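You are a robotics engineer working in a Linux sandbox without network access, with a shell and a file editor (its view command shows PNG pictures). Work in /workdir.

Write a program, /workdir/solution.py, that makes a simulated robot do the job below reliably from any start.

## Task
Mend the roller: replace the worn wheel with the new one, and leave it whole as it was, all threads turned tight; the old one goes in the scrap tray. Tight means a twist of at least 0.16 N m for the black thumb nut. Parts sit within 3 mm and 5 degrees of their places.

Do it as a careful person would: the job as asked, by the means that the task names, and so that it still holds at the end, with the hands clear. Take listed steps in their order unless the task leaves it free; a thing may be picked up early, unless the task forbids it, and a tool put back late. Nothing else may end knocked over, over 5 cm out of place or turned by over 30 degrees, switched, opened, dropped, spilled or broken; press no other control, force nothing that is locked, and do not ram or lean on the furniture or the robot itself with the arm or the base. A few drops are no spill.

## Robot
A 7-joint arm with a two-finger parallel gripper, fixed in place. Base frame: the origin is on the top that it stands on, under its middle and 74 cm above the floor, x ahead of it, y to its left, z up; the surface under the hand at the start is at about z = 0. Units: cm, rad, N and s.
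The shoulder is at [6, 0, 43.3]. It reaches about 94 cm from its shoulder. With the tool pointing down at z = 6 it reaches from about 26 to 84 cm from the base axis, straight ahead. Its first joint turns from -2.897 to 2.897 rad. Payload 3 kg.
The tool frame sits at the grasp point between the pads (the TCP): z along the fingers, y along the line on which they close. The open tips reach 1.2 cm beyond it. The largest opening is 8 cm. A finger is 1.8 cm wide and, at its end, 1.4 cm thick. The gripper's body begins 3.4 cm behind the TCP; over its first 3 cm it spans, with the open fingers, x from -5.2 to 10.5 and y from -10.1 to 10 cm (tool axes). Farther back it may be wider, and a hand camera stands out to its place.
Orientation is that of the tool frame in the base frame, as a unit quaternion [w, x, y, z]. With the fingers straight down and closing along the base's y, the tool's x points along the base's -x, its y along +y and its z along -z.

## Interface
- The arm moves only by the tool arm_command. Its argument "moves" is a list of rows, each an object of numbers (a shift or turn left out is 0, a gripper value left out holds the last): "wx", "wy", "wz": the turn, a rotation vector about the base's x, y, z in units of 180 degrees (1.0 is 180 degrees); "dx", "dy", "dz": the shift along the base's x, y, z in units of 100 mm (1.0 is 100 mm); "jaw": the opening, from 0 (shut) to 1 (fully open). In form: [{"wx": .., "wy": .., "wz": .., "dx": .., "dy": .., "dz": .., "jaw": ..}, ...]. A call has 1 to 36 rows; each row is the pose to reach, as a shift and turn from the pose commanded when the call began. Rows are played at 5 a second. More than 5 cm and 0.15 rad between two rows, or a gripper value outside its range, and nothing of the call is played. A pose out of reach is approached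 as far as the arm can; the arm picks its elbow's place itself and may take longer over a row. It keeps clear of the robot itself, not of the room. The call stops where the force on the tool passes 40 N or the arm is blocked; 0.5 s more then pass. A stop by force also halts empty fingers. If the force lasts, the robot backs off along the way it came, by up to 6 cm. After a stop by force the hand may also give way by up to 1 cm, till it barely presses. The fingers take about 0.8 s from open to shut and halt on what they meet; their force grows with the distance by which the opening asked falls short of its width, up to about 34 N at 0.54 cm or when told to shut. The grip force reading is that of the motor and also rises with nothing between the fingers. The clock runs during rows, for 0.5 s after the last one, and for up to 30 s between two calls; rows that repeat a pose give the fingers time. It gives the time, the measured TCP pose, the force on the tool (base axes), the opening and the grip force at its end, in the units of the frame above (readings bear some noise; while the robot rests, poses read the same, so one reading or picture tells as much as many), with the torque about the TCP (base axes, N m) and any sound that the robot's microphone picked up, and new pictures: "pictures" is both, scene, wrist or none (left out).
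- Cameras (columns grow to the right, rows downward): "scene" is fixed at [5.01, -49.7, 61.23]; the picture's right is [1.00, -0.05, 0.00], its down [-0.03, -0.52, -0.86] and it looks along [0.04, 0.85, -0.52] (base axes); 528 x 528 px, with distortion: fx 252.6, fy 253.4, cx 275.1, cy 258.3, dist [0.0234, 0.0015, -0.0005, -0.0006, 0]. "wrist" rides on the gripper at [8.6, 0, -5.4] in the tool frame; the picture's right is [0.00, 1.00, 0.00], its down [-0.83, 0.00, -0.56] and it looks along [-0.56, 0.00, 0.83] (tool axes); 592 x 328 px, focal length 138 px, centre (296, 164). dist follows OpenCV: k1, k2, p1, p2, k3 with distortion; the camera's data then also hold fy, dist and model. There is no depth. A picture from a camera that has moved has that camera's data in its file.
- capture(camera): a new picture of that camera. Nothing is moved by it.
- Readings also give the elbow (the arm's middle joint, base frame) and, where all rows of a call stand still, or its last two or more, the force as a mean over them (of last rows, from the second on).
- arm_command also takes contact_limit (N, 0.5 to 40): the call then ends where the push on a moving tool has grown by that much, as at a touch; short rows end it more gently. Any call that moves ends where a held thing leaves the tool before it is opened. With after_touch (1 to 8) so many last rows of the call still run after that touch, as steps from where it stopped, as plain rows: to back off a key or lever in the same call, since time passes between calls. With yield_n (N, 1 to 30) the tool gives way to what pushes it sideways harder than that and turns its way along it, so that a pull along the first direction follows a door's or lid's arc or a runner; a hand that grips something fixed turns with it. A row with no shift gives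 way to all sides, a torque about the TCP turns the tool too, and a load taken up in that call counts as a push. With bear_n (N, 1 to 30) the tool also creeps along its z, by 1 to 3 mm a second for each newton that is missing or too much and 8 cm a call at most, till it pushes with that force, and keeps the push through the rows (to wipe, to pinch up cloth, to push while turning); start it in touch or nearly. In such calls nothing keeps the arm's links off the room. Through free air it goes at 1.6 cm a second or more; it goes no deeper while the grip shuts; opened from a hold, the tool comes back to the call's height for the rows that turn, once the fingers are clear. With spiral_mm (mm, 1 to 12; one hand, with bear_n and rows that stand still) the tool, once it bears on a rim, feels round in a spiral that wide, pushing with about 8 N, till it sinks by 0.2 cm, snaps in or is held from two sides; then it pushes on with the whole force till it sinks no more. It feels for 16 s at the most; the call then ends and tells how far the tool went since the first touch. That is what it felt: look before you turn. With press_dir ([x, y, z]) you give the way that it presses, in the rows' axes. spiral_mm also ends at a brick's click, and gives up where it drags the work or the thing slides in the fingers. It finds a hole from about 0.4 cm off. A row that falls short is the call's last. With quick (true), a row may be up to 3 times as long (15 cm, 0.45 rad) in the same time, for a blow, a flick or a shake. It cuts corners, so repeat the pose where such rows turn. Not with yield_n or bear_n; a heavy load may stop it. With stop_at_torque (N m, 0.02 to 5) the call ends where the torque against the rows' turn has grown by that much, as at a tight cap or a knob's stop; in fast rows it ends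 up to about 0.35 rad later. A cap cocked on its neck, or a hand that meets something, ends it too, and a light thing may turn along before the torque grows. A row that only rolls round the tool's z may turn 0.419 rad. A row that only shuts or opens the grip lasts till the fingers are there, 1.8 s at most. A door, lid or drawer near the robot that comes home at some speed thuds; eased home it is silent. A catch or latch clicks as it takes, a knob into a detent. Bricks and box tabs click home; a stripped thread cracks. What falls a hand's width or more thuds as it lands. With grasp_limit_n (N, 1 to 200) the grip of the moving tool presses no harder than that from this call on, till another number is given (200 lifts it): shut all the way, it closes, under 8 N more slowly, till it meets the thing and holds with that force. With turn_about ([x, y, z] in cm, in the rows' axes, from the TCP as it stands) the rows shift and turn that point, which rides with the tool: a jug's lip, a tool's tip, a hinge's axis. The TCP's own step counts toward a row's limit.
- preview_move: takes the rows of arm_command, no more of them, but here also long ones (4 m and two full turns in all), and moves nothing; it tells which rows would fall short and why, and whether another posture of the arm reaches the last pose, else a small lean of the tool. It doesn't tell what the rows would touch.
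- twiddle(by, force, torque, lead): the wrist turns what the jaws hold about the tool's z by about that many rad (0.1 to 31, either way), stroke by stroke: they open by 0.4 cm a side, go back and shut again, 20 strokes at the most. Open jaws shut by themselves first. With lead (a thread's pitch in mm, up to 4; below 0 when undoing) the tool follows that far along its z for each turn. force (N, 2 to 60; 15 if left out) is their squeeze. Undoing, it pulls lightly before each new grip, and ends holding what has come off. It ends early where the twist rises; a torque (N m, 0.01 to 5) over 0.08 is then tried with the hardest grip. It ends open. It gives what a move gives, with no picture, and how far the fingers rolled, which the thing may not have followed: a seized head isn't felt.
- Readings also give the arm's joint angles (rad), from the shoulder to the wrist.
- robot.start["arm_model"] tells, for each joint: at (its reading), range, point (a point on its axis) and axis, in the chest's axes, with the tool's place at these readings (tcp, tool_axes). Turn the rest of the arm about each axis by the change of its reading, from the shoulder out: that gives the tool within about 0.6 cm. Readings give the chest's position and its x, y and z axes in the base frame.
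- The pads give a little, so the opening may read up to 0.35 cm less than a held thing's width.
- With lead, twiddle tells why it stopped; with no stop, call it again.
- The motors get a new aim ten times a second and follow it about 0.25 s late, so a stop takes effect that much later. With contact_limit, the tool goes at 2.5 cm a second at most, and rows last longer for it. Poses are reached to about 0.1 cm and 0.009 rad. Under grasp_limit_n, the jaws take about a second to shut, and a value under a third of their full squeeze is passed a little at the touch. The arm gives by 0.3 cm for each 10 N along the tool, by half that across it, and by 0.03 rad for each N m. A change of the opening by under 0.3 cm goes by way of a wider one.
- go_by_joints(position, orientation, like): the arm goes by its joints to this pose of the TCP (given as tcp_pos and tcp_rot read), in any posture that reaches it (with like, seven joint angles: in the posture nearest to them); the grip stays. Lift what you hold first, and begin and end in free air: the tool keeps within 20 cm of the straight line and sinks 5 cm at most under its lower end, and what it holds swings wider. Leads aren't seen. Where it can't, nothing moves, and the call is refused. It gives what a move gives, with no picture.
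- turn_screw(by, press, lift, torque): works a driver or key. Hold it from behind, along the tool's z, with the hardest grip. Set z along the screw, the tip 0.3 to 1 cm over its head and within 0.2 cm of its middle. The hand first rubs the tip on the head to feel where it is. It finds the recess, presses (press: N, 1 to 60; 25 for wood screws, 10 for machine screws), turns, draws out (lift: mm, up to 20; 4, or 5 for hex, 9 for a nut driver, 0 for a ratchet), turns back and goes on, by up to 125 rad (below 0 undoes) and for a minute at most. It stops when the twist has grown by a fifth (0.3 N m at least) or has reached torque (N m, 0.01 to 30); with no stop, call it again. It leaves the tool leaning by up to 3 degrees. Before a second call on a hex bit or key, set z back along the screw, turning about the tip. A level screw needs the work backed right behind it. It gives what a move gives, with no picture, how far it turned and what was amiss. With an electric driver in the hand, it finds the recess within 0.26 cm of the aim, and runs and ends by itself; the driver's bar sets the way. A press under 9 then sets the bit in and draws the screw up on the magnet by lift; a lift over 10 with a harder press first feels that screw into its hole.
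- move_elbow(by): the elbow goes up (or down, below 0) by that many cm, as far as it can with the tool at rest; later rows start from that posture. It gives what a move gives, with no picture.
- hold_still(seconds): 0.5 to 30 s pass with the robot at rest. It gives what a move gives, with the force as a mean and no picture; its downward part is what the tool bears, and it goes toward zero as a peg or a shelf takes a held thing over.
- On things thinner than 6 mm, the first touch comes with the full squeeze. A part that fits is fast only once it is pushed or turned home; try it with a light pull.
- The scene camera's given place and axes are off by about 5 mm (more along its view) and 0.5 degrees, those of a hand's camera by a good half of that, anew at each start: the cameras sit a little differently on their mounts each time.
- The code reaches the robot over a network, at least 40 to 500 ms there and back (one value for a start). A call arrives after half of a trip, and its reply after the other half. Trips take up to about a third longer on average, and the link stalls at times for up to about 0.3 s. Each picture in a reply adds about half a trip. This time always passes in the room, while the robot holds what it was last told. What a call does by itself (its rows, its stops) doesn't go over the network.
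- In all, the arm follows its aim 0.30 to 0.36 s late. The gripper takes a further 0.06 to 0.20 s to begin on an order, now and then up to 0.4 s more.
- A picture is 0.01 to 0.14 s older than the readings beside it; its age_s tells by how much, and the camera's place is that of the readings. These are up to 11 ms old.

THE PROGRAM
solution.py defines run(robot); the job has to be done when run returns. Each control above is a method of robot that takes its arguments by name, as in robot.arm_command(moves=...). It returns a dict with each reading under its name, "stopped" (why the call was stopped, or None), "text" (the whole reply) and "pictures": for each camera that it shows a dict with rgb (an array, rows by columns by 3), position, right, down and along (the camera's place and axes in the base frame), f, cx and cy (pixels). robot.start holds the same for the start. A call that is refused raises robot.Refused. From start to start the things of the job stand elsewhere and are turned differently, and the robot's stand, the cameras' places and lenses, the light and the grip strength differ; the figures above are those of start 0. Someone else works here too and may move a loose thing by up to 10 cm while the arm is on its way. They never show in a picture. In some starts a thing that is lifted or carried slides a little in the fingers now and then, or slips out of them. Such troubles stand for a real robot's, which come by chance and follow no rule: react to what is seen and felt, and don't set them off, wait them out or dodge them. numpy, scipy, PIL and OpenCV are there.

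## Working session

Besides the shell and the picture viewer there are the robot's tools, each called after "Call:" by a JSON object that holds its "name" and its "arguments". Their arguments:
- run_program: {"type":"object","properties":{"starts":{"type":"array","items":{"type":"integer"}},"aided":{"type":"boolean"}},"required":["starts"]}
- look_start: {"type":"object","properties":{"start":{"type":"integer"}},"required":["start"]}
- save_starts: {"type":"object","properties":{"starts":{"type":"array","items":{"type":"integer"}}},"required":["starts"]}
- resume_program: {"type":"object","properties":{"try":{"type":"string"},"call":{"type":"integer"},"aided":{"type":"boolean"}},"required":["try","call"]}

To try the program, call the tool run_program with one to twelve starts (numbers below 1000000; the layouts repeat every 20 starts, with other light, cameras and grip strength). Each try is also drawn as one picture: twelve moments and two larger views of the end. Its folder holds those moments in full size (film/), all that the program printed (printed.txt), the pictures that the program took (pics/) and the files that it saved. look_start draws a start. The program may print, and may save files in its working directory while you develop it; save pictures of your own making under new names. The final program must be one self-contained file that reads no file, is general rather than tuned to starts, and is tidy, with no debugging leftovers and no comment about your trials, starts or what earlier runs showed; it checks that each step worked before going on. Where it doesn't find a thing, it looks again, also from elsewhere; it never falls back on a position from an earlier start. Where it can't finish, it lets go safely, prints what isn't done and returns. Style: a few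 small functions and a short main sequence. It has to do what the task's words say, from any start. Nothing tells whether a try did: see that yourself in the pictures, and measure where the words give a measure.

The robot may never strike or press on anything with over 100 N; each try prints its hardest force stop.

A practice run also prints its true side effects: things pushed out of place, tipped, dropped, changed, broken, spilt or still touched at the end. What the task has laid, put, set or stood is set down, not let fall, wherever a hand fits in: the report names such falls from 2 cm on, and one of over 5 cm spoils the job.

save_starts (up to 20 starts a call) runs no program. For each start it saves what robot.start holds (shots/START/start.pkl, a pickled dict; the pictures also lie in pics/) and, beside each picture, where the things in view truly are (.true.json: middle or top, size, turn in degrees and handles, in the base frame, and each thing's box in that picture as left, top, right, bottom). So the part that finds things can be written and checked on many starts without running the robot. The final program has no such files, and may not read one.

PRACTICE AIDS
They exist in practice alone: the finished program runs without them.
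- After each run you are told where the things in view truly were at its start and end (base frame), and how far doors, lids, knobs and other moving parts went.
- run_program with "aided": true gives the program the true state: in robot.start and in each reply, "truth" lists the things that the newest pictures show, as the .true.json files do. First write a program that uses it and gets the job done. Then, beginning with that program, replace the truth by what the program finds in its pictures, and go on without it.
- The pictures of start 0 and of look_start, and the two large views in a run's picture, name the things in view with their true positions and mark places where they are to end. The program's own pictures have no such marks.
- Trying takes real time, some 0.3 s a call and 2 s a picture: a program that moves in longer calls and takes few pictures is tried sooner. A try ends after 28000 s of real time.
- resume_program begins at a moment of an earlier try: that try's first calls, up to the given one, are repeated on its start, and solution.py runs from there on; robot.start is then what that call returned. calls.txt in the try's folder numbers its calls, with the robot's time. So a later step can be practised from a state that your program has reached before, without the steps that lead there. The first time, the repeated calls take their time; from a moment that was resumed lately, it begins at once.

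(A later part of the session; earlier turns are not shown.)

```bash
cd /workdir && wc -l src/*.py sol.py && cat src/a_head.py src/b_view.py
```

```text
   50 src/a_head.py
  106 src/b_view.py
  170 src/c_fit.py
  102 src/d_bench.py
  107 src/e_arm.py
  361 src/f_job.py
  896 sol.py
 1792 total
"""Mend the centring roller: take off nut, collar and worn wheel, fit the new wheel, rebuild.

Lengths are in cm in the robot's base frame, whose z = 0 is the table top; angles are in rad.
"""
from collections import namedtuple

import cv2
import numpy as np
from scipy import ndimage, optimize
from scipy.spatial.transform import Rotation

# Every part is a ring. shown: the ends, from its middle, of the rim that a camera above sees;
# hole: radius of the differently coloured middle of its face; seat: height of its middle on
# the roller; grip: how far over its middle the TCP holds it.
Part = namedtuple("Part", "name colour radius height shown hole seat grip")
NUT = Part("thumb nut", "black", 1.5, 1.4, (-0.2, 0.62), 0.0, 11.6, 0.75)
COLLAR = Part("brass collar", "brass", 1.1, 1.2, (-0.42, 0.6), 0.0, 10.2, 0.8)
WORN = Part("worn wheel", "faded or black", 2.6, 2.6, (-1.15, 1.3), 1.3, 8.3, 1.05)
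NEW = WORN._replace(name="new wheel", colour="blue")

Pose = namedtuple("Pose", "centre axis match")
Tray = namedtuple("Tray", "centre yaw match")

TIP = 12.2                           # height of the axle's tip
THREAD = 0.73                        # the nut's way from the start of its thread to its seat
PITCH = 1.25                         # mm
THREAD_TURN = 2 * np.pi * THREAD * 10 / PITCH
ROLLER_BODY = (3.5, 6.8)             # radius and height of what carries the axle
TRAY_SIZE = np.array([13.0, 11.0, 3.0])
TRAY_FLOOR = 0.4
TIGHT = 0.26                         # N m
CARRY = 17.0                         # TCP height at which a held part clears the roller
SURVEY = 32.0                        # TCP height that clears the leaflets too
TRIES = 8
CELL = 0.4                           # grid step of the top views
UP = np.array([0.0, 0.0, 1.0])


class Setback(Exception):
    """A step went wrong in a way that another try may mend."""


class Slip(Setback):
    """The held part has left the fingers."""


class Trouble(Exception):
    """The job cannot go on."""


# ---------------------------------------------------------------- pictures

def ramp(value, zero, one):
    return np.clip((value - zero) / (one - zero), 0, 1)


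def colour_maps(rgb, clear):
    """How much each pixel has each colour of the job (0 to 1), judged against gripper and table."""
    rows, cols = clear.shape
    rgb = np.float32(rgb) + 4
    gripper_body = rgb[int(0.9 * rows):, cols // 4:3 * cols // 4]
    shade = rgb / np.median(gripper_body.reshape(-1, 3), 0)
    level = np.log(shade)
    light = level.mean(-1)
    blue = level[..., 2] - level[..., 0]
    green = level[..., 1] - (level[..., 0] + level[..., 2]) / 2
    calm_blue, calm_green = (cv2.GaussianBlur(c, (0, 0), 1.0) for c in (blue, green))
    bluish = ramp(calm_blue, 0.09, 0.16) * ramp(calm_blue, 0.55, 0.42)
    table_greens = calm_green[bluish * clear * ramp(light, -0.7, -0.5) > 0.9]
    greener = calm_green - (np.median(table_greens) if len(table_greens) > 2000 else 0.02)
    faded = bluish * ramp(greener, -0.012, -0.035)
    black = ramp(light, -0.7, -1.1) * ramp(abs(blue), 0.5, 0.25)
    return {
        "light": shade.mean(-1),
        "black": black,
        "blue": ramp(blue, 0.35, 0.8),
        "brass": ramp(blue, 0.1, -0.35) * ramp(green, 0.03, 0.09) * ramp(calm_green, 0.36, 0.28),
        "yellow": ramp(blue, -0.2, -0.6) * ramp(green, 0.05, 0.15),
        "faded": faded,
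        "faded or black": np.maximum(faded, black),
        "table": bluish * ramp(greener, -0.04, -0.015) * ramp(light, -0.9, -0.7),
    }


def lattice(x, y, z):
    return np.array([[a, b, c] for a in x for b in y for c in z], float)


def grid(middle, reach, height, step=CELL):
    steps = np.arange(-reach, reach + step / 2, step)
    x, y = np.meshgrid(middle[0] + steps, middle[1] + steps, indexing="ij")
    return np.dstack([x, y, np.full_like(x, height)])


def distance(points, place):
    """Distance seen from above."""
    return np.linalg.norm(points[..., :2] - place[:2], axis=-1)


def finger_points(gap, side):
    pad = lattice((-0.9, 0.9), side * (gap / 2 + np.array([0.0, 1.4])), (-0.9, 1.2))
    stem = lattice((-1.1, 1.1), side * (gap / 2 + np.array([0.3, 2.8])), (-3.4,))
    return np.vstack([pad, stem])


class View:
    """A wrist picture as colour maps; hiding: the solids, in the tool frame, that block the sight."""

    def __init__(self, picture, tool_pos, tool_rot, mount, hiding):
        self.picture, self.tool_pos, self.tool_rot = picture, tool_pos, tool_rot
        self.set_mount(mount)
        hidden = np.zeros(picture["rgb"].shape[:2], np.uint8)
        hidden[int(0.8 * len(hidden)):] = 1
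        for solid in hiding:
            outline = self.project(tool_pos + tool_rot.apply(solid))
            cv2.fillConvexPoly(hidden, cv2.convexHull(np.int32(outline.round())), 1)
        self.clear = 1 - np.float32(cv2.dilate(hidden, np.ones((9, 9))))
        self.maps = colour_maps(picture["rgb"], self.clear)

    def set_mount(self, mount):
        """mount: the camera's place in the tool frame, then the turn by which its given axes are off."""
        given = np.array([self.picture[name] for name in ("right", "down", "along")]).T
        self.place = self.tool_pos + self.tool_rot.apply(mount[:3])
        self.axes = given @ Rotation.from_rotvec(mount[3:]).as_matrix()

    def project(self, points):
        seen, pic = (points - self.place) @ self.axes, self.picture
        return pic["f"] * seen[..., :2] / np.maximum(seen[..., 2:], 1e-3) + [pic["cx"] - 0.5, pic["cy"] - 0.5]

    def sample(self, colour, points):
        """That colour at a grid of points in space; 0 where the camera doesn't show them."""
        pixels = np.float32(np.clip(self.project(points), -9, 9999))
        image = self.clear if colour is None else self.clear * self.maps[colour]
        return cv2.remap(image, pixels, None, cv2.INTER_LINEAR)


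def ring_kernel(inner, outer, step=CELL):
    reach = int(outer / step) + 1
    radius = step * np.hypot(*np.mgrid[-reach:reach + 1, -reach:reach + 1])
    return np.uint8((radius >= inner) & (radius <= outer))


def ring_mean(top_view, inner, outer, step=CELL):
    ring = ring_kernel(inner, outer, step)
    return cv2.filter2D(top_view, -1, ring / ring.sum())


def best_cell(score):
    return np.unravel_index(score.argmax(), score.shape)


def solve(residuals, start):
    return optimize.least_squares(lambda change: residuals(start + change), np.zeros(len(start)), x_scale=0.1,
                                  loss="soft_l1", f_scale=0.4, xtol=1e-3, ftol=1e-4, max_nfev=25).x + start
```

```bash
cd /workdir && cat src/c_fit.py
```

```text
# ---------------------------------------------------------------- finding the parts

CIRCLE = np.array([[np.cos(a), np.sin(a)] for a in np.linspace(0, 2 * np.pi, 48, endpoint=False)])


def square_to(axis):
    """Two unit vectors at right angles to the axis and to each other."""
    return np.linalg.svd(axis[None])[2][1:]


def rims(centre, axis, radius, levels):
    rim = centre + radius * CIRCLE @ square_to(axis)
    return np.vstack([rim + level * axis for level in levels])


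def half_height(part, axis):
    """How far a part with this axis reaches below its middle."""
    return part.height / 2 * abs(axis[2]) + part.radius * np.hypot(*axis[:2])


def outside(reaches, shape):
    """Distance in px from the convex outline of the shape, below 0 inside.

    reaches: how far each pixel lies along each direction of CIRCLE."""
    return (reaches - (CIRCLE @ shape.T).max(1, keepdims=True)).max(0)


class Patch:
    """The pixels round a part in one view, to compare with the part drawn at a trial pose."""

    def __init__(self, view, part, centre, axis, border):
        self.view, self.part = view, part
        shape = view.project(rims(centre, axis, part.radius, part.shown))
        size = view.clear.shape[::-1]
        low, high = (np.clip(np.int32(b), 0, size) for b in (shape.min(0) - border, shape.max(0) + border + 1))
        cols, rows = pixels = np.mgrid[low[0]:high[0], low[1]:high[1]].reshape(2, -1)
        keep = (view.clear[rows, cols] > 0) & (outside(CIRCLE @ pixels, shape) < border)
        self.reaches = CIRCLE @ pixels[:, keep]
        self.seen = view.maps[part.colour][rows[keep], cols[keep]]
        self.area = cv2.contourArea(cv2.convexHull(np.float32(shape)))

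    def drawn(self, centre, axis, swell):
        view, part = self.view, self.part
        shape = view.project(rims(centre, axis, part.radius, part.shown))
        cover = 0.5 - 0.5 * np.tanh(outside(self.reaches, shape) - swell)
        if part.hole:
            face = np.sign(axis @ (view.place - centre)) * part.height / 2
            hole = view.project(rims(centre, axis, part.hole, (face,)))
            cover *= 0.5 + 0.5 * np.tanh(outside(self.reaches, hole) + swell)
        return cover

    def match(self, centre, axis, swell=0.0):
        """Overlap of the drawn and the seen part, 0 to 1; 0 where it is mostly out of sight."""
        drawn = self.drawn(centre, axis, swell)
        if drawn.sum() <= 0.4 * self.area:
            return 0.0
        return np.minimum(drawn, self.seen).sum() / np.maximum(drawn, self.seen).sum()


def fit_part(part, views, centre, axis=UP, spread=(2, 2, 0.6), tilt_spread=0.2):
    """The pose that explains the views best, near a guess that is good to about these spreads."""
    scale, sideways = np.r_[spread, tilt_spread, tilt_spread, 0.4], square_to(axis)

    def unpack(values):
        change = values * np.minimum(scale, 1)
        up = axis + change[3:5] @ sideways
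        return centre + change[:3], up / np.linalg.norm(up), change[5]

    def residuals(values):
        middle, up, swell = unpack(values)
        sunk = max(0.0, half_height(part, up) - middle[2])
        errors = [patch.drawn(middle, up, swell) - patch.seen for patch in patches]
        return np.concatenate(errors + [0.5 * values / np.maximum(scale, 1), [20 * sunk]])

    values = np.zeros(6)
    for border in (7, 3):
        patches = [Patch(view, part, *unpack(values)[:2], border) for view in views]
        values = solve(residuals, values)
    middle, up, swell = unpack(values)
    return Pose(middle, up, min(Patch(view, part, middle, up, 4).match(middle, up, swell) for view in views))


def fit_loose(part, views, foot):
    """Fit a part that lies about on this point, flat or, if that fits clearly better, on its side."""
    flat = fit_part(part, views, foot + UP * part.height / 2)
    if not 0.35 < flat.match < 0.78:
        return flat
    middle = np.r_[flat.centre[:2], foot[2] + part.radius]
    on_side = max((fit_part(part, views, middle, np.r_[way, 0.0]) for way in CIRCLE[:24:6]),
                  key=lambda pose: pose.match)
    return on_side if on_side.match > flat.match + 0.06 else flat


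def likeness(view, part, points):
    """For each point of a level grid, how well the top of the part lying there would show."""
    top = view.sample(part.colour, points)
    return ring_mean(top, 1.1 * part.hole, 0.85 * part.radius) - ring_mean(top, part.radius + 0.4, part.radius + 1.2)


def peaks(score, points, least):
    """The places of the local maxima of a top view, the highest first."""
    tops = (score == ndimage.maximum_filter(score, int(4 / CELL))) & (score > least)
    return points[tops][np.argsort(-score[tops])]


# ---------------------------------------------------------------- finding the roller and the tray

def spot_roller(views, near):
    """The place where at least two views show the black nut over the worn wheel, or None."""
    points, wheel_tops = grid(near, 28, TIP), grid(near, 28, WORN.seat + WORN.height / 2)
    scores = [np.minimum(likeness(view, NUT, points),
                         1.5 * ring_mean(view.sample("faded", wheel_tops), 1.7, WORN.radius)) for view in views]
    for place in peaks(np.sort(scores, 0)[-2], points, 0.2):
        tips = [tip for tip in (axle_tip(view, place) for view in views) if tip is not None]
        if len(tips) >= 2:
            return np.median(tips, 0)[:2]
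    return None


def axle_tip(view, near):
    """Where the view shows the axle's bright tip in the dark nut, close to this place; or None."""
    step = 0.05
    points = grid(near, 3.5, TIP, step)
    light = view.sample("light", points)
    contrast = ring_mean(light, 0, 0.25, step) - cv2.dilate(light, ring_kernel(0.8, 1.1, step))
    contrast[distance(points, near) > 2] = 0
    best = best_cell(contrast)
    if contrast[best] < 0.08:
        return None
    weight = ramp(light, light[best] - 0.7 * contrast[best], light[best] - 0.2 * contrast[best])
    weight *= distance(points, points[best]) < 0.7
    return np.tensordot(weight, points, 2) / weight.sum()


def calibrate(views, near, mount):
    """The axle's place and the camera's true mount, from views of the tip from several sides."""
    scale = np.array([1, 1, 1, 0.02, 0.02, 0.02])
    tips = [axle_tip(view, near) for view in views]
    sightings = [(view, view.project(tip)) for view, tip in zip(views, tips) if tip is not None]

    def misses(values):
        for view in views:
            view.set_mount(mount + values[2:] * scale)
        return np.ravel([view.project(np.r_[near + values[:2], TIP]) - pixel for view, pixel in sightings])

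    values = solve(lambda values: np.r_[misses(values), values[2:]], np.zeros(8))
    if np.sum(np.abs(misses(values)).reshape(-1, 2).max(1) < 1.0) < len(views) - 1:
        raise Setback("the views of the axle disagree")
    return near + values[:2], mount + values[2:] * scale


def tray_outline(points, centre, yaw):
    """Distance of the points from the outer rim of a tray standing so; below 0 inside."""
    axes = np.array([[np.cos(yaw), np.sin(yaw)], [-np.sin(yaw), np.cos(yaw)]])
    return (np.abs((points[..., :2] - centre) @ axes.T) - TRAY_SIZE[:2] / 2).max(-1)


def find_tray(view, near, reach):
    """The best place for the yellow tray within reach of this place; its match is about 1 if seen whole."""
    foot, rim = grid(near, reach + 9, 0.0), grid(near, reach + 9, TRAY_SIZE[2])
    yellow, shown = (np.minimum(view.sample(colour, foot), view.sample(colour, rim)) for colour in ("yellow", None))
    found = []
    for yaw in np.arange(0, np.pi, np.pi / 18):
        edge = tray_outline(grid((0, 0), 24 * CELL, 0.0), np.zeros(2), yaw)
        inside, around = np.float32(edge < 0), np.float32((edge > 0) & (edge < 1.5))
        score = (cv2.filter2D(yellow, -1, inside - around) - 0.3 * cv2.filter2D(shown - yellow, -1, inside))
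        found.append(Tray(foot[best_cell(score)][:2], yaw, score.max() / inside.sum()))
    return max(found, key=lambda tray: tray.match)
```

```bash
cd /workdir && cat src/d_bench.py src/e_arm.py
```

```text
# ---------------------------------------------------------------- room for the hand

def clearance(free):
    return CELL * ndimage.distance_transform_edt(free)


def bearing(place):
    return np.arctan2(place[1], place[0])


def down(yaw, lean=0.0):
    """Fingers down, their tips leaning toward yaw; the camera is on the side away from yaw."""
    return Rotation.from_euler("yz", [np.pi - lean, yaw])


def above(point, rot, height):
    """The point at this height from which the tool comes to the given one along its fingers."""
    fingers = rot.apply(UP)
    return point + fingers * (height - point[2]) / fingers[2]


def hand_points(gap):
    body = lattice(np.linspace(-5.2, 4.2, 9), np.linspace(-10.1, 10.1, 17), (-3.4, -6.4))
    camera = lattice(np.linspace(5.5, 10.5, 5), np.linspace(-2.5, 2.5, 5), (-3.9, -6.4))
    wrist = rims(np.zeros(3), UP, 6.0, (-10, -16))[::3]
    corners = [finger_points(gap, side) for side in (-1, 1)]
    fingers = [(ends[:, None] + ends).reshape(-1, 3) / 2 for ends in corners]
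    return np.vstack([body, camera, wrist, *fingers])


class Bench:
    """What stands round the roller. room: how far each place is from walls, leaflets and edges."""

    def __init__(self, views, axle, tray):
        self.axle, self.tray, self.stack = axle, tray, [WORN, COLLAR, NUT]
        self.points = grid(axle, 52, 0.0)
        bare = np.max([view.sample("table", self.points) for view in views], 0) > 0.5
        patches, _ = ndimage.label(cv2.morphologyEx(np.uint8(bare), cv2.MORPH_OPEN, ring_kernel(0, 0.9)))
        bare = patches == np.bincount(patches[patches > 0], minlength=2).argmax()
        low = bare | (distance(self.points, axle) < 7) | (tray_outline(self.points, tray.centre, tray.yaw) < 1)
        self.room = clearance(clearance(~low) < 7) - 7
        self.yard = self.free_place(bare, axle, 9)
        self.look_alikes = {part: self.coloured_like(part, views) for part in self.stack}

    def coloured_like(self, part, views):
        """Top view of what has the colour of a part that is still on the roller."""
        seen, shown = (sum(view.sample(colour, self.points + UP) for view in views) for colour in (part.colour, None))
        alike = (seen > 0.5 * shown + 0.2) & (distance(self.points, self.axle) > 8)
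        return clearance(~alike) < 1.2

    def room_at(self, points):
        cells = (np.atleast_2d(points)[:, :2] - self.points[0, 0, :2]) / CELL
        return ndimage.map_coordinates(self.room, cells.T, order=1, mode="nearest")

    def free_place(self, bare, near, wanted):
        """A place of bare table, near this one, where the hand can work all round."""
        space = np.minimum.reduce([clearance(bare), self.room - 7, distance(self.points, self.axle) - 10,
                                   22 - abs(distance(self.points, np.zeros(2)) - 54)])
        best = best_cell(np.minimum(space, wanted) - 0.3 * distance(self.points, near))
        if space[best] < 3:
            raise Setback("there is no free place on the table")
        return self.points[best]

    def clash(self, points):
        """A cost for these points of the hand coming within a centimetre of what stands here."""
        out, z = distance(points, self.axle), points[:, 2]
        roller = [ROLLER_BODY, (0.5, TIP)] + [(part.radius, part.seat + part.height / 2) for part in self.stack]
        depths = [np.minimum(radius - out, top - z) for radius, top in roller]
        rim = 0.2 - abs(tray_outline(points, self.tray.centre, self.tray.yaw) + 0.2)
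        depths += [np.minimum(rim, TRAY_SIZE[2] - z), 1 - 0.2 * z - self.room_at(points)]
        return sum(max(0.0, depth.max() + 1) ** 2 for depth in depths)

    def holds(self, part, pose, view, leans, tried):
        """All ways (TCP, orientation) to hold a part at this pose, the one with the most room first."""
        hand, ways = hand_points(opening(part)), []
        for turn in np.arange(-np.pi, np.pi, np.pi / 12):
            for lean in leans:
                rot = down(bearing(pose.centre) + turn, lean)
                tcp = grasp_point(part, pose, rot)
                way_in = np.vstack([above(tcp, rot, tcp[2] + rise) + rot.apply(hand) for rise in (0, 3, 7, 12)])
                tips = np.array([tcp + rot.apply(finger_points(opening(part), side)[1:8:2]) for side in (-1, 1)])
                litter = np.mean(view.sample(None, tips) - view.sample("table", tips) + 3 * view.sample("blue", tips))
                askew = rot.apply([0, 1, 0]) @ pose.axis
                failed = sum((rot * old.inv()).magnitude() < 0.5 for old in tried)
                cost = (self.clash(way_in) + 0.4 * litter + 8 * askew ** 2 + 0.5 * failed
                        + 1.2 * abs(lean) + 0.05 * abs(turn))
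                ways.append((cost, tcp, rot))
        return [way[1:] for way in sorted(ways, key=lambda way: way[0])]


def opening(part):
    return 2 * part.radius + 1.6


def grasp_point(part, pose, rot):
    """Where the TCP goes to take the part, with the finger tips just off what it lies on."""
    tcp = pose.centre - rot.apply(UP) * part.grip
    tips = (tcp + rot.apply(finger_points(0.0, 1)))[:, 2].min()
    floor = pose.centre[2] - half_height(part, pose.axis)
    return above(tcp, rot, tcp[2] + max(0.0, floor + 0.2 - tips))


# ---------------------------------------------------------------- the arm

class Arm:
    """Moves to poses of the base frame, and notices when what it holds is gone."""

    def __init__(self, robot):
        self.robot, self.held = robot, None
        self.read(robot.start)
        self.aim = self.pos, self.rot
        self.roll_middle = np.mean(robot.start["arm_model"]["range"][-1])
        camera = robot.start["pictures"]["wrist"]["position"]
        self.mount = np.r_[self.rot.inv().apply(camera - self.pos), 0, 0, 0]

    def read(self, reply):
        self.reply, self.stopped, self.gap = reply, reply["stopped"] or "", reply["finger_gap"]
        self.pos = np.array(reply["tcp_pos"], float)
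        self.rot = Rotation.from_quat(np.roll(reply["tcp_rot"], -1))

    def fits(self, part):
        return abs(self.gap - 2 * part.radius) < 0.6

    def check_hold(self):
        if self.held and ("left the tool" in self.stopped or not self.fits(self.held)):
            part, self.held = self.held, None
            raise Slip(f"the {part.name} left the fingers")

    def path(self, pos, rot, step, turn_step=0.13):
        """Poses from the commanded one to this one, round the way that the wrist can turn."""
        start, start_rot = self.aim
        change = rot * start_rot.inv()
        spin = 2 * np.arctan2(*change.as_quat()[2:])
        roll = self.reply["joint angles"][-1] + bearing(pos) - bearing(start) - spin
        spin += 2 * np.pi * np.round((roll - self.roll_middle) / (2 * np.pi))
        swing = (Rotation.from_rotvec(-spin * UP) * change).as_rotvec()
        count = int(max(np.linalg.norm(pos - start) / step, (abs(spin) + np.linalg.norm(swing)) / turn_step)) + 1
        return [(start + (pos - start) * t, Rotation.from_rotvec(spin * t * UP) * Rotation.from_rotvec(swing * t)
                 * start_rot) for t in np.arange(1, count + 1) / count]

    def rows(self, poses):
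        start, start_rot = self.aim
        return [dict(zip(("dx", "dy", "dz", "wx", "wy", "wz"),
                         map(float, np.r_[(pos - start) / 10, (rot * start_rot.inv()).as_rotvec() / np.pi])))
                for pos, rot in poses]

    def reaches(self, pos, rot):
        reply = self.robot.preview_move(moves=self.rows(self.path(pos, rot, 10.0, 0.4)))
        return "every row is in reach" in reply["text"]

    def feel(self, pos, rot=None, step=3.0, **options):
        """Move straight to a pose; tell whether something stopped the tool on the way."""
        poses = self.path(np.array(pos, float), self.aim[1] if rot is None else rot, step)
        poses += poses[-1:] * 2
        while poses:
            leg, poses = poses[:23], poses[23:]
            self.read(self.robot.arm_command(moves=self.rows(leg), **options))
            if "on the row's line" in self.stopped:
                way = leg[-1][0] - self.aim[0]
                self.aim = self.aim[0] + way * (way @ (self.pos - self.aim[0])) / max(way @ way, 1e-9), self.aim[1]
            else:
                self.aim = (self.pos, self.rot) if self.stopped else leg[-1]
            self.check_hold()
            if self.stopped:
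                return True
        return False

    def move(self, pos, rot=None, **options):
        if self.feel(pos, rot, **options):
            raise Setback(f"the hand was stopped: {self.stopped}")
        if np.linalg.norm(self.pos - pos) > 0.8:
            self.aim = self.pos, self.rot
            raise Setback("the hand fell short of its aim")

    def rise(self, height, **options):
        """Draw back along the fingers to this height, if it is under it."""
        if self.aim[0][2] < height - 0.2:
            self.move(above(*self.aim, height), **options)

    def work(self, control, **options):
        """Run a control after which the commanded pose is the measured one."""
        self.read(control(**options))
        self.aim = self.pos, self.rot
        self.check_hold()
        return self.stopped

    def open(self, gap):
        self.held = None
        self.read(self.robot.arm_command(moves=[{"jaw": min(1.0, gap / 8)}]))

    def close_on(self, part):
        self.read(self.robot.arm_command(moves=[{"jaw": 0.0}], grasp_limit_n=25))
        if not self.fits(part):
            self.open(opening(part))
            raise Setback(f"the fingers missed the {part.name}")
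        self.held = part

    def look(self):
        hiding = [finger_points(self.gap, side) for side in (-1, 1)]
        if self.held:
            hiding.append(rims(np.zeros(3), UP, self.held.radius + 0.3, (-0.3, self.held.height + 0.5)))
        picture = self.robot.capture(camera="wrist")["pictures"]["wrist"]
        return View(picture, self.pos, self.rot, self.mount, hiding)

    def look_from(self, place, height, turn=0.0):
        self.move(np.r_[place[:2], height], down(bearing(place) + turn))
        return self.look()
```

```bash
cd /workdir && cat src/f_job.py
```

```text
# ---------------------------------------------------------------- looking round

def locate_tray(arm):
    """Look round from where the hand is, then from either side of it, till the tray shows."""
    arm.rise(SURVEY)
    start = bearing(arm.pos)
    for side in (0.0, 0.5, -0.5):
        place = 48 * np.array([np.cos(start + side), np.sin(start + side)]) if side else arm.pos
        for turn in (0.0, 1.3, -1.3):
            view = arm.look_from(place, max(SURVEY, arm.aim[0][2]), turn)
            tray = find_tray(view, place, 50)
            if tray.match > 0.55:
                return tray, view
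    raise Setback("the scrap tray is nowhere to be seen")


def locate_roller(arm, tray):
    """Look from several places by the tray till the roller shows; gives its place and the views."""
    views = []
    for nearer, turn in ((0.9, 0.0), (1.0, 0.8), (1.0, -0.8), (0.8, 1.2), (0.8, -1.2), (0.9, 3.0)):
        views.append(arm.look_from(nearer * tray.centre, SURVEY, turn))
        axle = spot_roller(views, tray.centre) if len(views) > 1 else None
        if axle is not None:
            return axle, views
    raise Setback("the roller is nowhere to be seen")


def survey(arm):
    """Find tray and roller, calibrate the camera on the axle, and map the table."""
    tray, first_view = locate_tray(arm)
    axle, by_tray = locate_roller(arm, tray)
    stations = ((SURVEY, 3.0), (SURVEY, 1.0), (22, 0.0), (14.5, -1.5), (14.5, 1.6), (14.5, 0.0))
    by_axle = [arm.look_from(axle, height, turn) for height, turn in stations]
    axle, arm.mount = calibrate(by_axle, axle, arm.mount)
    return Bench([first_view] + by_tray + by_axle, axle, find_tray(by_tray[0], tray.centre, 10))


def persist(arm, step):
    """Run a step, and begin it anew after each setback."""
    for _ in range(TRIES):
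        try:
            return step()
        except (Setback, arm.robot.Refused) as setback:
            reason = str(setback)
            print(f"Setback: {reason}.")
    raise Trouble(reason)


# ---------------------------------------------------------------- handling the parts

class Job:
    """The steps of the repair. Each raises Setback where its check fails."""

    def __init__(self, arm, bench):
        self.arm, self.bench = arm, bench
        self.upright = down(bearing(bench.axle))
        self.last_place = {part: bench.axle for part in bench.stack}
        self.in_hand = None              # pose of the held part in the tool frame
        self.tried = []                  # orientations of the grasps that have just failed

    def on_axle(self, height):
        return np.r_[self.bench.axle, height]

    def travel(self, point, rot, height=CARRY):
        """Go to this height over a point, above the roller, turning where there is room for it."""
        arm = self.arm
        arm.rise(CARRY)
        goal = above(point, rot, height)
        cruise = max(height, arm.aim[0][2])
        if (rot * arm.aim[1].inv()).magnitude() > 0.3:
            place = next((p for p in (arm.aim[0], goal) if self.bench.room_at(p)[0] > 12), self.bench.axle)
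            if distance(arm.aim[0], place) > 1:
                arm.move(np.r_[place[:2], cruise])
            arm.move(np.r_[place[:2], cruise], rot)
        if cruise > height + 1:
            arm.move(np.r_[goal[:2], cruise], rot)
        arm.move(goal, rot)

    def plan(self, part, pose, view, leans=(0.0, 0.15, 0.3, -0.3, -0.6)):
        """The best hold (TCP, orientation) that the arm reaches with a little to spare."""
        for tcp, rot in self.bench.holds(part, pose, view, leans, self.tried)[:40]:
            if self.arm.reaches(tcp * [1.02, 1.02, 1], rot):
                return tcp, rot
        raise Setback(f"the {part.name} is out of reach")

    # ------------------------------------------------------------ finding

    def vantages(self, part):
        """Views for a search: from over the part's last place first, then from all round."""
        bench = self.bench
        last = self.last_place.get(part, bench.axle)
        stations = [(last, CARRY, 0.0)] if bench.room_at(last)[0] > 11 else []
        stations += [(bench.axle, 24, turn) for turn in (0.0, 1.6, 3.1, -1.6)]
        stations += [(bench.yard, 24, 0.0), (bench.yard, SURVEY, 3.1), (bench.tray.centre, SURVEY, 0.0)]
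        for place, height, turn in stations:
            self.travel(np.r_[place[:2], 0.0], down(bearing(place) + turn), height)
            yield self.arm.look()

    def footings(self, part, view):
        """Points on which the view suggests that the part lies: on the roller, then on the table."""
        bench = self.bench
        last = self.last_place.get(part, bench.axle)
        if part in self.last_place and distance(last, bench.axle) < 8:
            for level in {part.seat - part.height / 2, min(part.seat, 9.6), ROLLER_BODY[1]}:
                tops = grid(bench.axle, 6, level + part.height)
                score = likeness(view, part, tops) * (distance(tops, bench.axle) < 3)
                yield from (np.r_[top[:2], level] for top in peaks(score, tops, 0.3))
        tops = bench.points + UP * (part.height + 0.2)
        score = likeness(view, part, tops) - 0.005 * distance(tops, last)
        score[(bench.room < 1) | bench.look_alikes.get(part, False)] = 0
        yield from (np.r_[top[:2], 0.2] for top in peaks(score, tops, 0.2)[:4])

    def is_threaded(self, pose):
        return distance(pose.centre, self.bench.axle) < 0.6 and pose.centre[2] > ROLLER_BODY[1]

    def find(self, part):
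        """The part's pose, as two views agree on it, and the closer of them."""
        for view in self.vantages(part):
            for foot in self.footings(part, view):
                guess = fit_loose(part, [view], foot)
                if guess.match < 0.5 or abs(guess.centre[2] - half_height(part, guess.axis) - foot[2]) > 2:
                    continue
                if self.is_threaded(guess):
                    return guess, view
                self.travel(*self.plan(part, guess, view), height=max(CARRY, guess.centre[2] + 10))
                closer = self.arm.look()
                pose = fit_part(part, [view, closer], guess.centre, guess.axis)
                if pose.match > 0.5:
                    self.last_place[part] = pose.centre
                    return pose, closer
        raise Setback(f"the {part.name} is nowhere to be seen")

    # ------------------------------------------------------------ taking

    def grip(self, part, pose):
        """Shut the fingers, which centre the part between them, and note how it sits."""
        self.arm.close_on(part)
        to_tool, unmoved = self.arm.rot.inv(), np.array([1, 0, 1])
        level = abs(pose.axis[2]) > (0.998 if part.hole else 0.98)
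        axis = to_tool.apply(UP if level else pose.axis) * unmoved
        self.in_hand = Pose(to_tool.apply(pose.centre - self.arm.pos) * unmoved, axis / np.linalg.norm(axis), 1.0)
        self.tried = []

    def lean_to_level(self):
        """The lean of the tool at which the held part is level, or as near as the hand allows."""
        x, _, z = self.in_hand.axis
        lean = (np.arctan2(x, z) + 1.75) % np.pi - 1.75
        return 0.0 if abs(lean) < 0.07 else np.clip(lean, -0.7, 0.3)

    def pick_up(self, part, pose, view):
        """Take a loose part, after a last look from close by."""
        arm = self.arm
        tcp, rot = self.plan(part, pose, view)
        self.tried.append(rot)
        self.travel(tcp, rot)
        arm.open(opening(part))
        arm.move(above(tcp, rot, tcp[2] + 4), contact_limit=8)
        pose = fit_part(part, [view, arm.look()], pose.centre, pose.axis, (0.5, 0.5, 0.5))
        if pose.match < 0.5:
            raise Setback(f"the {part.name} is no longer where it lay")
        tcp = grasp_point(part, pose, rot)
        arm.move(above(tcp, rot, tcp[2] + 3), contact_limit=8)
        arm.feel(tcp, step=0.3, contact_limit=5)
        if arm.pos[2] > tcp[2] + 0.45:
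            raise Setback(f"the fingers met something beside the {part.name}")
        self.grip(part, pose)
        arm.rise(tcp[2] + 3, step=1.0)

    def unscrew(self):
        for _ in range(8):
            said = self.arm.work(self.arm.robot.twiddle, by=-31, force=20, lead=-PITCH)
            if "come off" in said:
                return
            if said:
                raise Setback(f"unscrewing stopped: {said}")
        raise Setback("the nut does not come off")

    def take_off(self, part, middle):
        """Draw a part, whose middle is at this height, off the axle; the nut is unscrewed first."""
        arm = self.arm
        self.travel(self.on_axle(middle), self.upright)
        arm.open(opening(part) + 0.6)
        arm.move(self.on_axle(middle + part.grip + 2), contact_limit=8)
        arm.move(self.on_axle(middle + part.grip), step=0.4, contact_limit=8)
        self.bench.stack = [other for other in self.bench.stack if other != part]
        if part == NUT:
            self.unscrew()
            middle = arm.pos[2] - part.grip
        self.grip(part, Pose(self.on_axle(middle), UP, 1.0))
        arm.move(self.on_axle(TIP + part.height / 2 + part.grip + 1), step=0.5, contact_limit=20)

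    def fetch(self, part):
        """Take the part from wherever it is; a slanting hold is good only for putting it flat."""
        if part in self.bench.stack:
            return self.take_off(part, part.seat)
        pose, view = self.find(part)
        if self.is_threaded(pose):
            return self.take_off(part, max(part.seat, pose.centre[2]))
        self.pick_up(part, pose, view)
        if self.lean_to_level():
            self.park(part)
            self.pick_up(part, *self.find(part))
        if self.lean_to_level():
            raise Setback(f"the {part.name} is held aslant")

    # ------------------------------------------------------------ putting

    def tcp_for(self, foot, rot):
        """Where the TCP is when the held part stands on this point."""
        centre = foot + UP * half_height(self.arm.held, rot.apply(self.in_hand.axis))
        return centre - rot.apply(self.in_hand.centre)

    def set_down(self, part, tcp):
        """Lower the held part till it touches, with the TCP about here, and let go."""
        arm = self.arm
        arm.move(tcp + 1.4 * UP, contact_limit=5)
        if not arm.feel(tcp - 1.5 * UP, step=0.2, contact_limit=3):
            raise Setback(f"nothing bears the {part.name}")
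        self.last_place[part] = arm.pos + arm.rot.apply(self.in_hand.centre)
        arm.open(2 * part.radius + 1.2)
        arm.rise(arm.pos[2] + 4, step=1.0)

    def park(self, part):
        """Set the held part down flat on bare table."""
        arm, bench = self.arm, self.bench
        rot = down(bearing(bench.yard), self.lean_to_level())
        self.travel(bench.yard + CARRY * UP, rot)
        place = bench.free_place(arm.look().sample("table", bench.points) > 0.5, bench.yard, 5.5)
        arm.move(np.r_[self.tcp_for(place, rot)[:2], CARRY])
        self.set_down(part, self.tcp_for(place, rot))

    def look_at_tray(self):
        """Note where the tray stands now; gives the view and whether the tray has been moved."""
        view, before = self.arm.look(), self.bench.tray.centre
        tray = find_tray(view, before, 14)
        if tray.match < 0.2:
            raise Setback("the scrap tray is out of sight")
        self.bench.tray = tray
        return view, distance(tray.centre, before) > 1

    def is_scrapped(self, view):
        tray = self.bench.tray
        tops = grid(tray.centre, 10, TRAY_FLOOR + WORN.height)
        return np.max(likeness(view, WORN, tops) * (tray_outline(tops, tray.centre, tray.yaw) < -2)) > 0.4

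    def scrap(self, part):
        """Set the held wheel down in the middle of the tray, and see that it lies there."""
        arm, bench = self.arm, self.bench
        for _ in range(4):
            self.travel(self.on_axle(0.0), self.upright, 24)
            view, _ = self.look_at_tray()
            foot = np.r_[bench.tray.centre, TRAY_FLOOR]
            _, rot = self.plan(part, Pose(foot + UP * part.height / 2, UP, 1.0), view, [0.0])
            self.travel(self.tcp_for(foot, rot), rot)
            arm.move(self.tcp_for(foot + 5 * UP, rot), contact_limit=5)
            if not self.look_at_tray()[1]:
                self.set_down(part, self.tcp_for(foot, rot))
                if self.is_scrapped(arm.look()):
                    return
                break
        raise Setback(f"the {part.name} is not lying in the tray")

    def slide_on(self, part, middle):
        """Bring the held part over the axle and feel it down till its middle is at this height."""
        arm, rot = self.arm, self.upright
        home = self.tcp_for(self.on_axle(middle - part.height / 2), rot)
        self.travel(home, rot)
        arm.move(self.tcp_for(self.on_axle(TIP + 0.9), rot), step=1.0)
        arm.feel(home - 0.6 * UP, step=0.2, contact_limit=3)
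        for attempt in range(5):
            if arm.pos[2] < home[2] + 0.55 and (attempt > 0 or part != NUT):
                break
            arm.work(arm.robot.arm_command, moves=[{}] * 3, bear_n=8, spiral_mm=5)
        if arm.pos[2] > home[2] + 0.55 or distance(arm.pos, home) > 0.8:
            raise Setback(f"the {part.name} does not go on the axle")
        self.last_place[part] = self.bench.axle
        arm.open(opening(part))

    def tighten(self):
        """Run the nut down its thread till the twist is reached, and once more to be sure."""
        arm, turned, stops = self.arm, 0.0, 0
        arm.move(self.on_axle(NUT.seat + THREAD + NUT.grip), step=0.5)
        while stops < 2:
            said = arm.work(arm.robot.twiddle, by=2 if stops else 31, force=20, lead=PITCH, torque=TIGHT)
            turned += abs(arm.reply["fingers rolled"])
            stops = stops + 1 if "rose to the torque" in said else 0
            if (said and not stops) or turned > 2 * THREAD_TURN:
                raise Setback("the nut does not take on its thread")

    def mount(self, part):
        """Put the held part on the axle, the nut tight, and see that it sits at its height."""
        self.slide_on(part, part.seat + (THREAD if part == NUT else 0.0))
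        if part == NUT:
            self.tighten()
        self.arm.move(self.on_axle(14.5), step=1.0)
        pose = fit_part(part, [self.arm.look()], self.on_axle(part.seat), UP, (0.02, 0.02, 1.0), 0.01)
        if pose.match < 0.4 or not -0.5 < pose.centre[2] - part.seat < 0.3:
            raise Setback(f"the {part.name} is not in its seat")
        self.bench.stack.append(part)

    # ------------------------------------------------------------ whole steps

    def clear_hand(self):
        self.arm.rise(CARRY, step=1.5)
        if self.arm.held:
            self.park(self.arm.held)

    def shift(self, part, deliver):
        try:
            self.clear_hand()
            self.fetch(part)
            deliver(self, part)
        except Slip:
            self.last_place[part] = self.arm.pos
            self.arm.open(opening(part))
            self.arm.robot.hold_still(seconds=2)
            raise

    def confirm_scrap(self):
        """See that the worn wheel still lies in the tray, and put it back if it does not."""
        self.clear_hand()
        self.travel(np.r_[self.bench.tray.centre, 0.0], down(bearing(self.bench.tray.centre)), SURVEY)
        if not self.is_scrapped(self.look_at_tray()[0]):
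            self.shift(WORN, Job.scrap)


# ---------------------------------------------------------------- the repair

STEPS = (("take off the thumb nut", NUT, Job.park),
         ("take off the collar", COLLAR, Job.park),
         ("put the worn wheel in the scrap tray", WORN, Job.scrap),
         ("fit the new wheel", NEW, Job.mount),
         ("fit the collar", COLLAR, Job.mount),
         ("screw the thumb nut on tight", NUT, Job.mount))


def withdraw(arm):
    """Lower anything still held till it is borne, let go, and lift the hand clear."""
    if arm.held:
        arm.held = None
        arm.feel(np.r_[arm.aim[0][:2], 1.0], step=0.3, contact_limit=3)
        arm.open(min(8, arm.gap + 1.5))
    arm.rise(SURVEY)


def run(robot):
    arm, to_do = Arm(robot), list(STEPS)
    try:
        job = Job(arm, persist(arm, lambda: survey(arm)))
        while to_do:
            persist(arm, lambda: job.shift(*to_do[0][1:]))
            to_do.pop(0)
        to_do.append(("make sure that the worn wheel lies in the scrap tray",))
        persist(arm, job.confirm_scrap)
        print("Done: the new wheel is on, the nut is tight and the worn wheel is in the scrap tray.")
    except Trouble as trouble:
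        print(f"Stopped, as {trouble}. Not done: {'; '.join(step[0] for step in to_do)}.")
    try:
        persist(arm, lambda: withdraw(arm))
    except Trouble as trouble:
        print(f"The hand is not clear, as {trouble}.")
```

```bash
cd /workdir && cat dev/tail.py dev/mk.sh dev/ev.sh dev/data.py; ls runs; ls runs/013_start12; wc -l runs/013_start12/log.txt
```

```text
# ======== dev harness
import pickle as _pk, sys as _sys, traceback as _tb, time as _time, builtins as _bi
_LOG = []; _F = open("log.txt", "w")
def _note(*a): _bi.print(*a, file=_F, flush=True)
def print(*a): _note("PRINT", *a); _bi.print(*a)
class _Spy:
    def __init__(s, r):
        s._r = r; s.start = r.start; s.Refused = r.Refused; s.n = 0; s._keep("start", {}, r.start, "")
    def _keep(s, name, kw, rep, where):
        d = dict(rep); d["pictures"] = {k: dict(v, rgb=cv2.imencode(".png", v["rgb"])[1]) for k, v in (rep.get("pictures") or {}).items()}
        _LOG.append((name, kw, d, where))
    def __getattr__(s, name):
        f = getattr(s._r, name)
        def call(**kw):
            st = [x.name for x in _tb.extract_stack()[:-1] if x.filename == _tb.extract_stack()[-1].filename]
            where = ">".join(x for x in st if x not in ("run", "_run", "<module>", "feel", "move", "shift"))
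            rep = _HOOK(s._r, name, kw, st, f) if _HOOK else f(**kw)
            s.n += 1; s._keep(name, kw, rep, where)
            if name == "preview_move": _note(s.n, where, "PREVIEW", rep["text"][:300].replace("\n", " | "))
            elif name == "capture": _note(s.n, where, "PIC")
            else: _note(s.n, where, name if name != "arm_command" else len(kw["moves"]), rep["clock"], rep["tcp_pos"], "gap", rep["finger_gap"], "F", rep["wrist_force"], rep.get("fingers rolled", ""), (rep["stopped"] or "")[:60])
            return rep
        return call
def _wrap(name):
    f = globals()[name]
    def g(*a, **k):
        r = f(*a, **k)
        if name == "fit_part": _note("    fit", a[0].name, len(a[1]), r.centre.round(2), "tilt %.0f match %.2f" % (np.degrees(np.arccos(min(1, abs(r.axis[2])))), r.match))
        else: _note("    " + name, r)
        return r
    globals()[name] = g
for _n in ("fit_part", "find_tray", "calibrate", "spot_roller"): _wrap(_n)
_HOOK = None
_run = run
def run(robot):
    np.set_printoptions(precision=2, suppress=True, linewidth=200)
    try: _run(_Spy(robot))
    except Exception: _note(_tb.format_exc()); raise
    finally: _pk.dump(_LOG, open("log.pkl", "wb"))
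#!/bin/bash
cd /workdir; cat src/[a-z]_*.py > sol.py; cat sol.py dev/tail.py $1 > solution.py; python3 -c "import sol"
#!/bin/bash
# short event list of runs
for d in "$@"; do echo "== $d $(grep -c PIC $d/log.txt) pics, spirals $(grep -c 'slide_on>work' $d/log.txt), parks $(grep -c 'park>look' $d/log.txt), previews $(grep -c PREVIEW $d/log.txt), minmatch $(grep -o 'fit .* 2 .*match.*' $d/log.txt | awk '{print $NF}' | sort -n | head -1), rolled $(grep 'tighten>work' $d/log.txt | sed 's/.*\] //' | awk '{s+=$1} END {print s}')"; grep -E "PRINT|Error|HOOK" $d/log.txt | grep -v "PRINT Done" | cut -c1-200; done
import pickle, glob, cv2, numpy as np, sys, time
sys.path.insert(0,'/workdir')
import sol
from scipy.spatial.transform import Rotation as Rot
np.set_printoptions(precision=2,suppress=True,linewidth=200)
P={'black thumb nut':sol.NUT,'brass collar':sol.COLLAR,'new wheel':sol.NEW,'worn wheel':sol.WORN}
def load(run):
    L=pickle.load(open(run+'/log.pkl','rb'))
    for e in L: e['pic']['rgb']=cv2.imdecode(e['pic']['rgb'],1)
    return L
RUNS=sorted(glob.glob('runs/010_*')+glob.glob('runs/011_*'),key=lambda r:int(r.split('start')[1]))
def tru(e,name):
    for t in e['truth']:
        if t['name']==name and 'centre' in t: return t
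def sheet(ims,cols,out):
    ims=list(ims)
    while len(ims)%cols: ims.append(np.zeros_like(ims[0]))
    cv2.imwrite(out,np.vstack([np.hstack(ims[i:i+cols]) for i in range(0,len(ims),cols)])[...,::-1])
def V(e,mount=None,held=None):
    hide=[sol.finger_points(e['gap'],s) for s in (-1,1)]
    if held: hide.append(sol.rims(sol.UP*held.grip,sol.UP,held.radius+0.3,(-held.height/2,held.height/2+0.3)))
    return sol.View(e['pic'],e['p'],Rot.from_matrix(e['R']),np.array([8.6,0,-5.44,0,0,0]) if mount is None else mount,hide)
def paint(v):
    m=v.maps; o=np.zeros(m['blue'].shape+(3,))+128
    for k,c in dict(table=(150,220,220),faded=(200,0,200),black=(0,0,0),blue=(0,0,255),yellow=(255,255,0),brass=(255,100,0)).items():
        o=o*(1-m[k][...,None])+m[k][...,None]*c
    return np.uint8(o*(0.5+0.5*v.clear[...,None]))
def pick(L,tag,n=None): return [e for e in L if e['tag']==tag and (n is None or e['name']==n)]
def overlay(v,part,centre,axis=None,size=60,k=5,painted=False):
    axis=sol.UP if axis is None else axis
    centre=np.asarray(centre,float)
    u=np.clip(v.project(centre),0,[592,328]); x0,y0=np.int32(u-size//2)
    src=paint(v) if painted else v.picture['rgb']
    im=cv2.copyMakeBorder(src,200,200,200,200,0)[y0+200:y0+200+size,x0+200:x0+200+size]
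    im=cv2.resize(im,None,fx=k,fy=k,interpolation=cv2.INTER_CUBIC)
    for rad,lev in ((part.radius,part.shown[1]),(part.radius,part.shown[0])):
        p=(v.project(sol.rims(centre,axis,rad,(lev,)))-[x0,y0]+0.5)*k-0.5
        cv2.polylines(im,[np.int32(p*8)],True,(255,0,0) if lev>0 else (0,255,0),1,cv2.LINE_AA,3)
    return im
def topview(v,pts):
    return cv2.remap(v.picture['rgb'],np.float32(np.clip(v.project(pts),-9,9999)),None,cv2.INTER_LINEAR)
002_start0
003_start0
004_start0
005_start0
006_start0
007_start0
008_start0
009_start0
010_start1
010_start2
010_start5
011_start10
011_start11
011_start12
011_start13
011_start15
011_start19
011_start3
011_start4
011_start6
011_start7
011_start8
011_start9
012_start0
013_start1
013_start11
013_start12
013_start15
013_start19
013_start2
013_start3
013_start5
013_start6
013_start7
013_start8
013_start9
calls.txt
film
film.png
log.pkl
log.txt
pics
printed.txt
solution.py
394 runs/013_start12/log.txt
```

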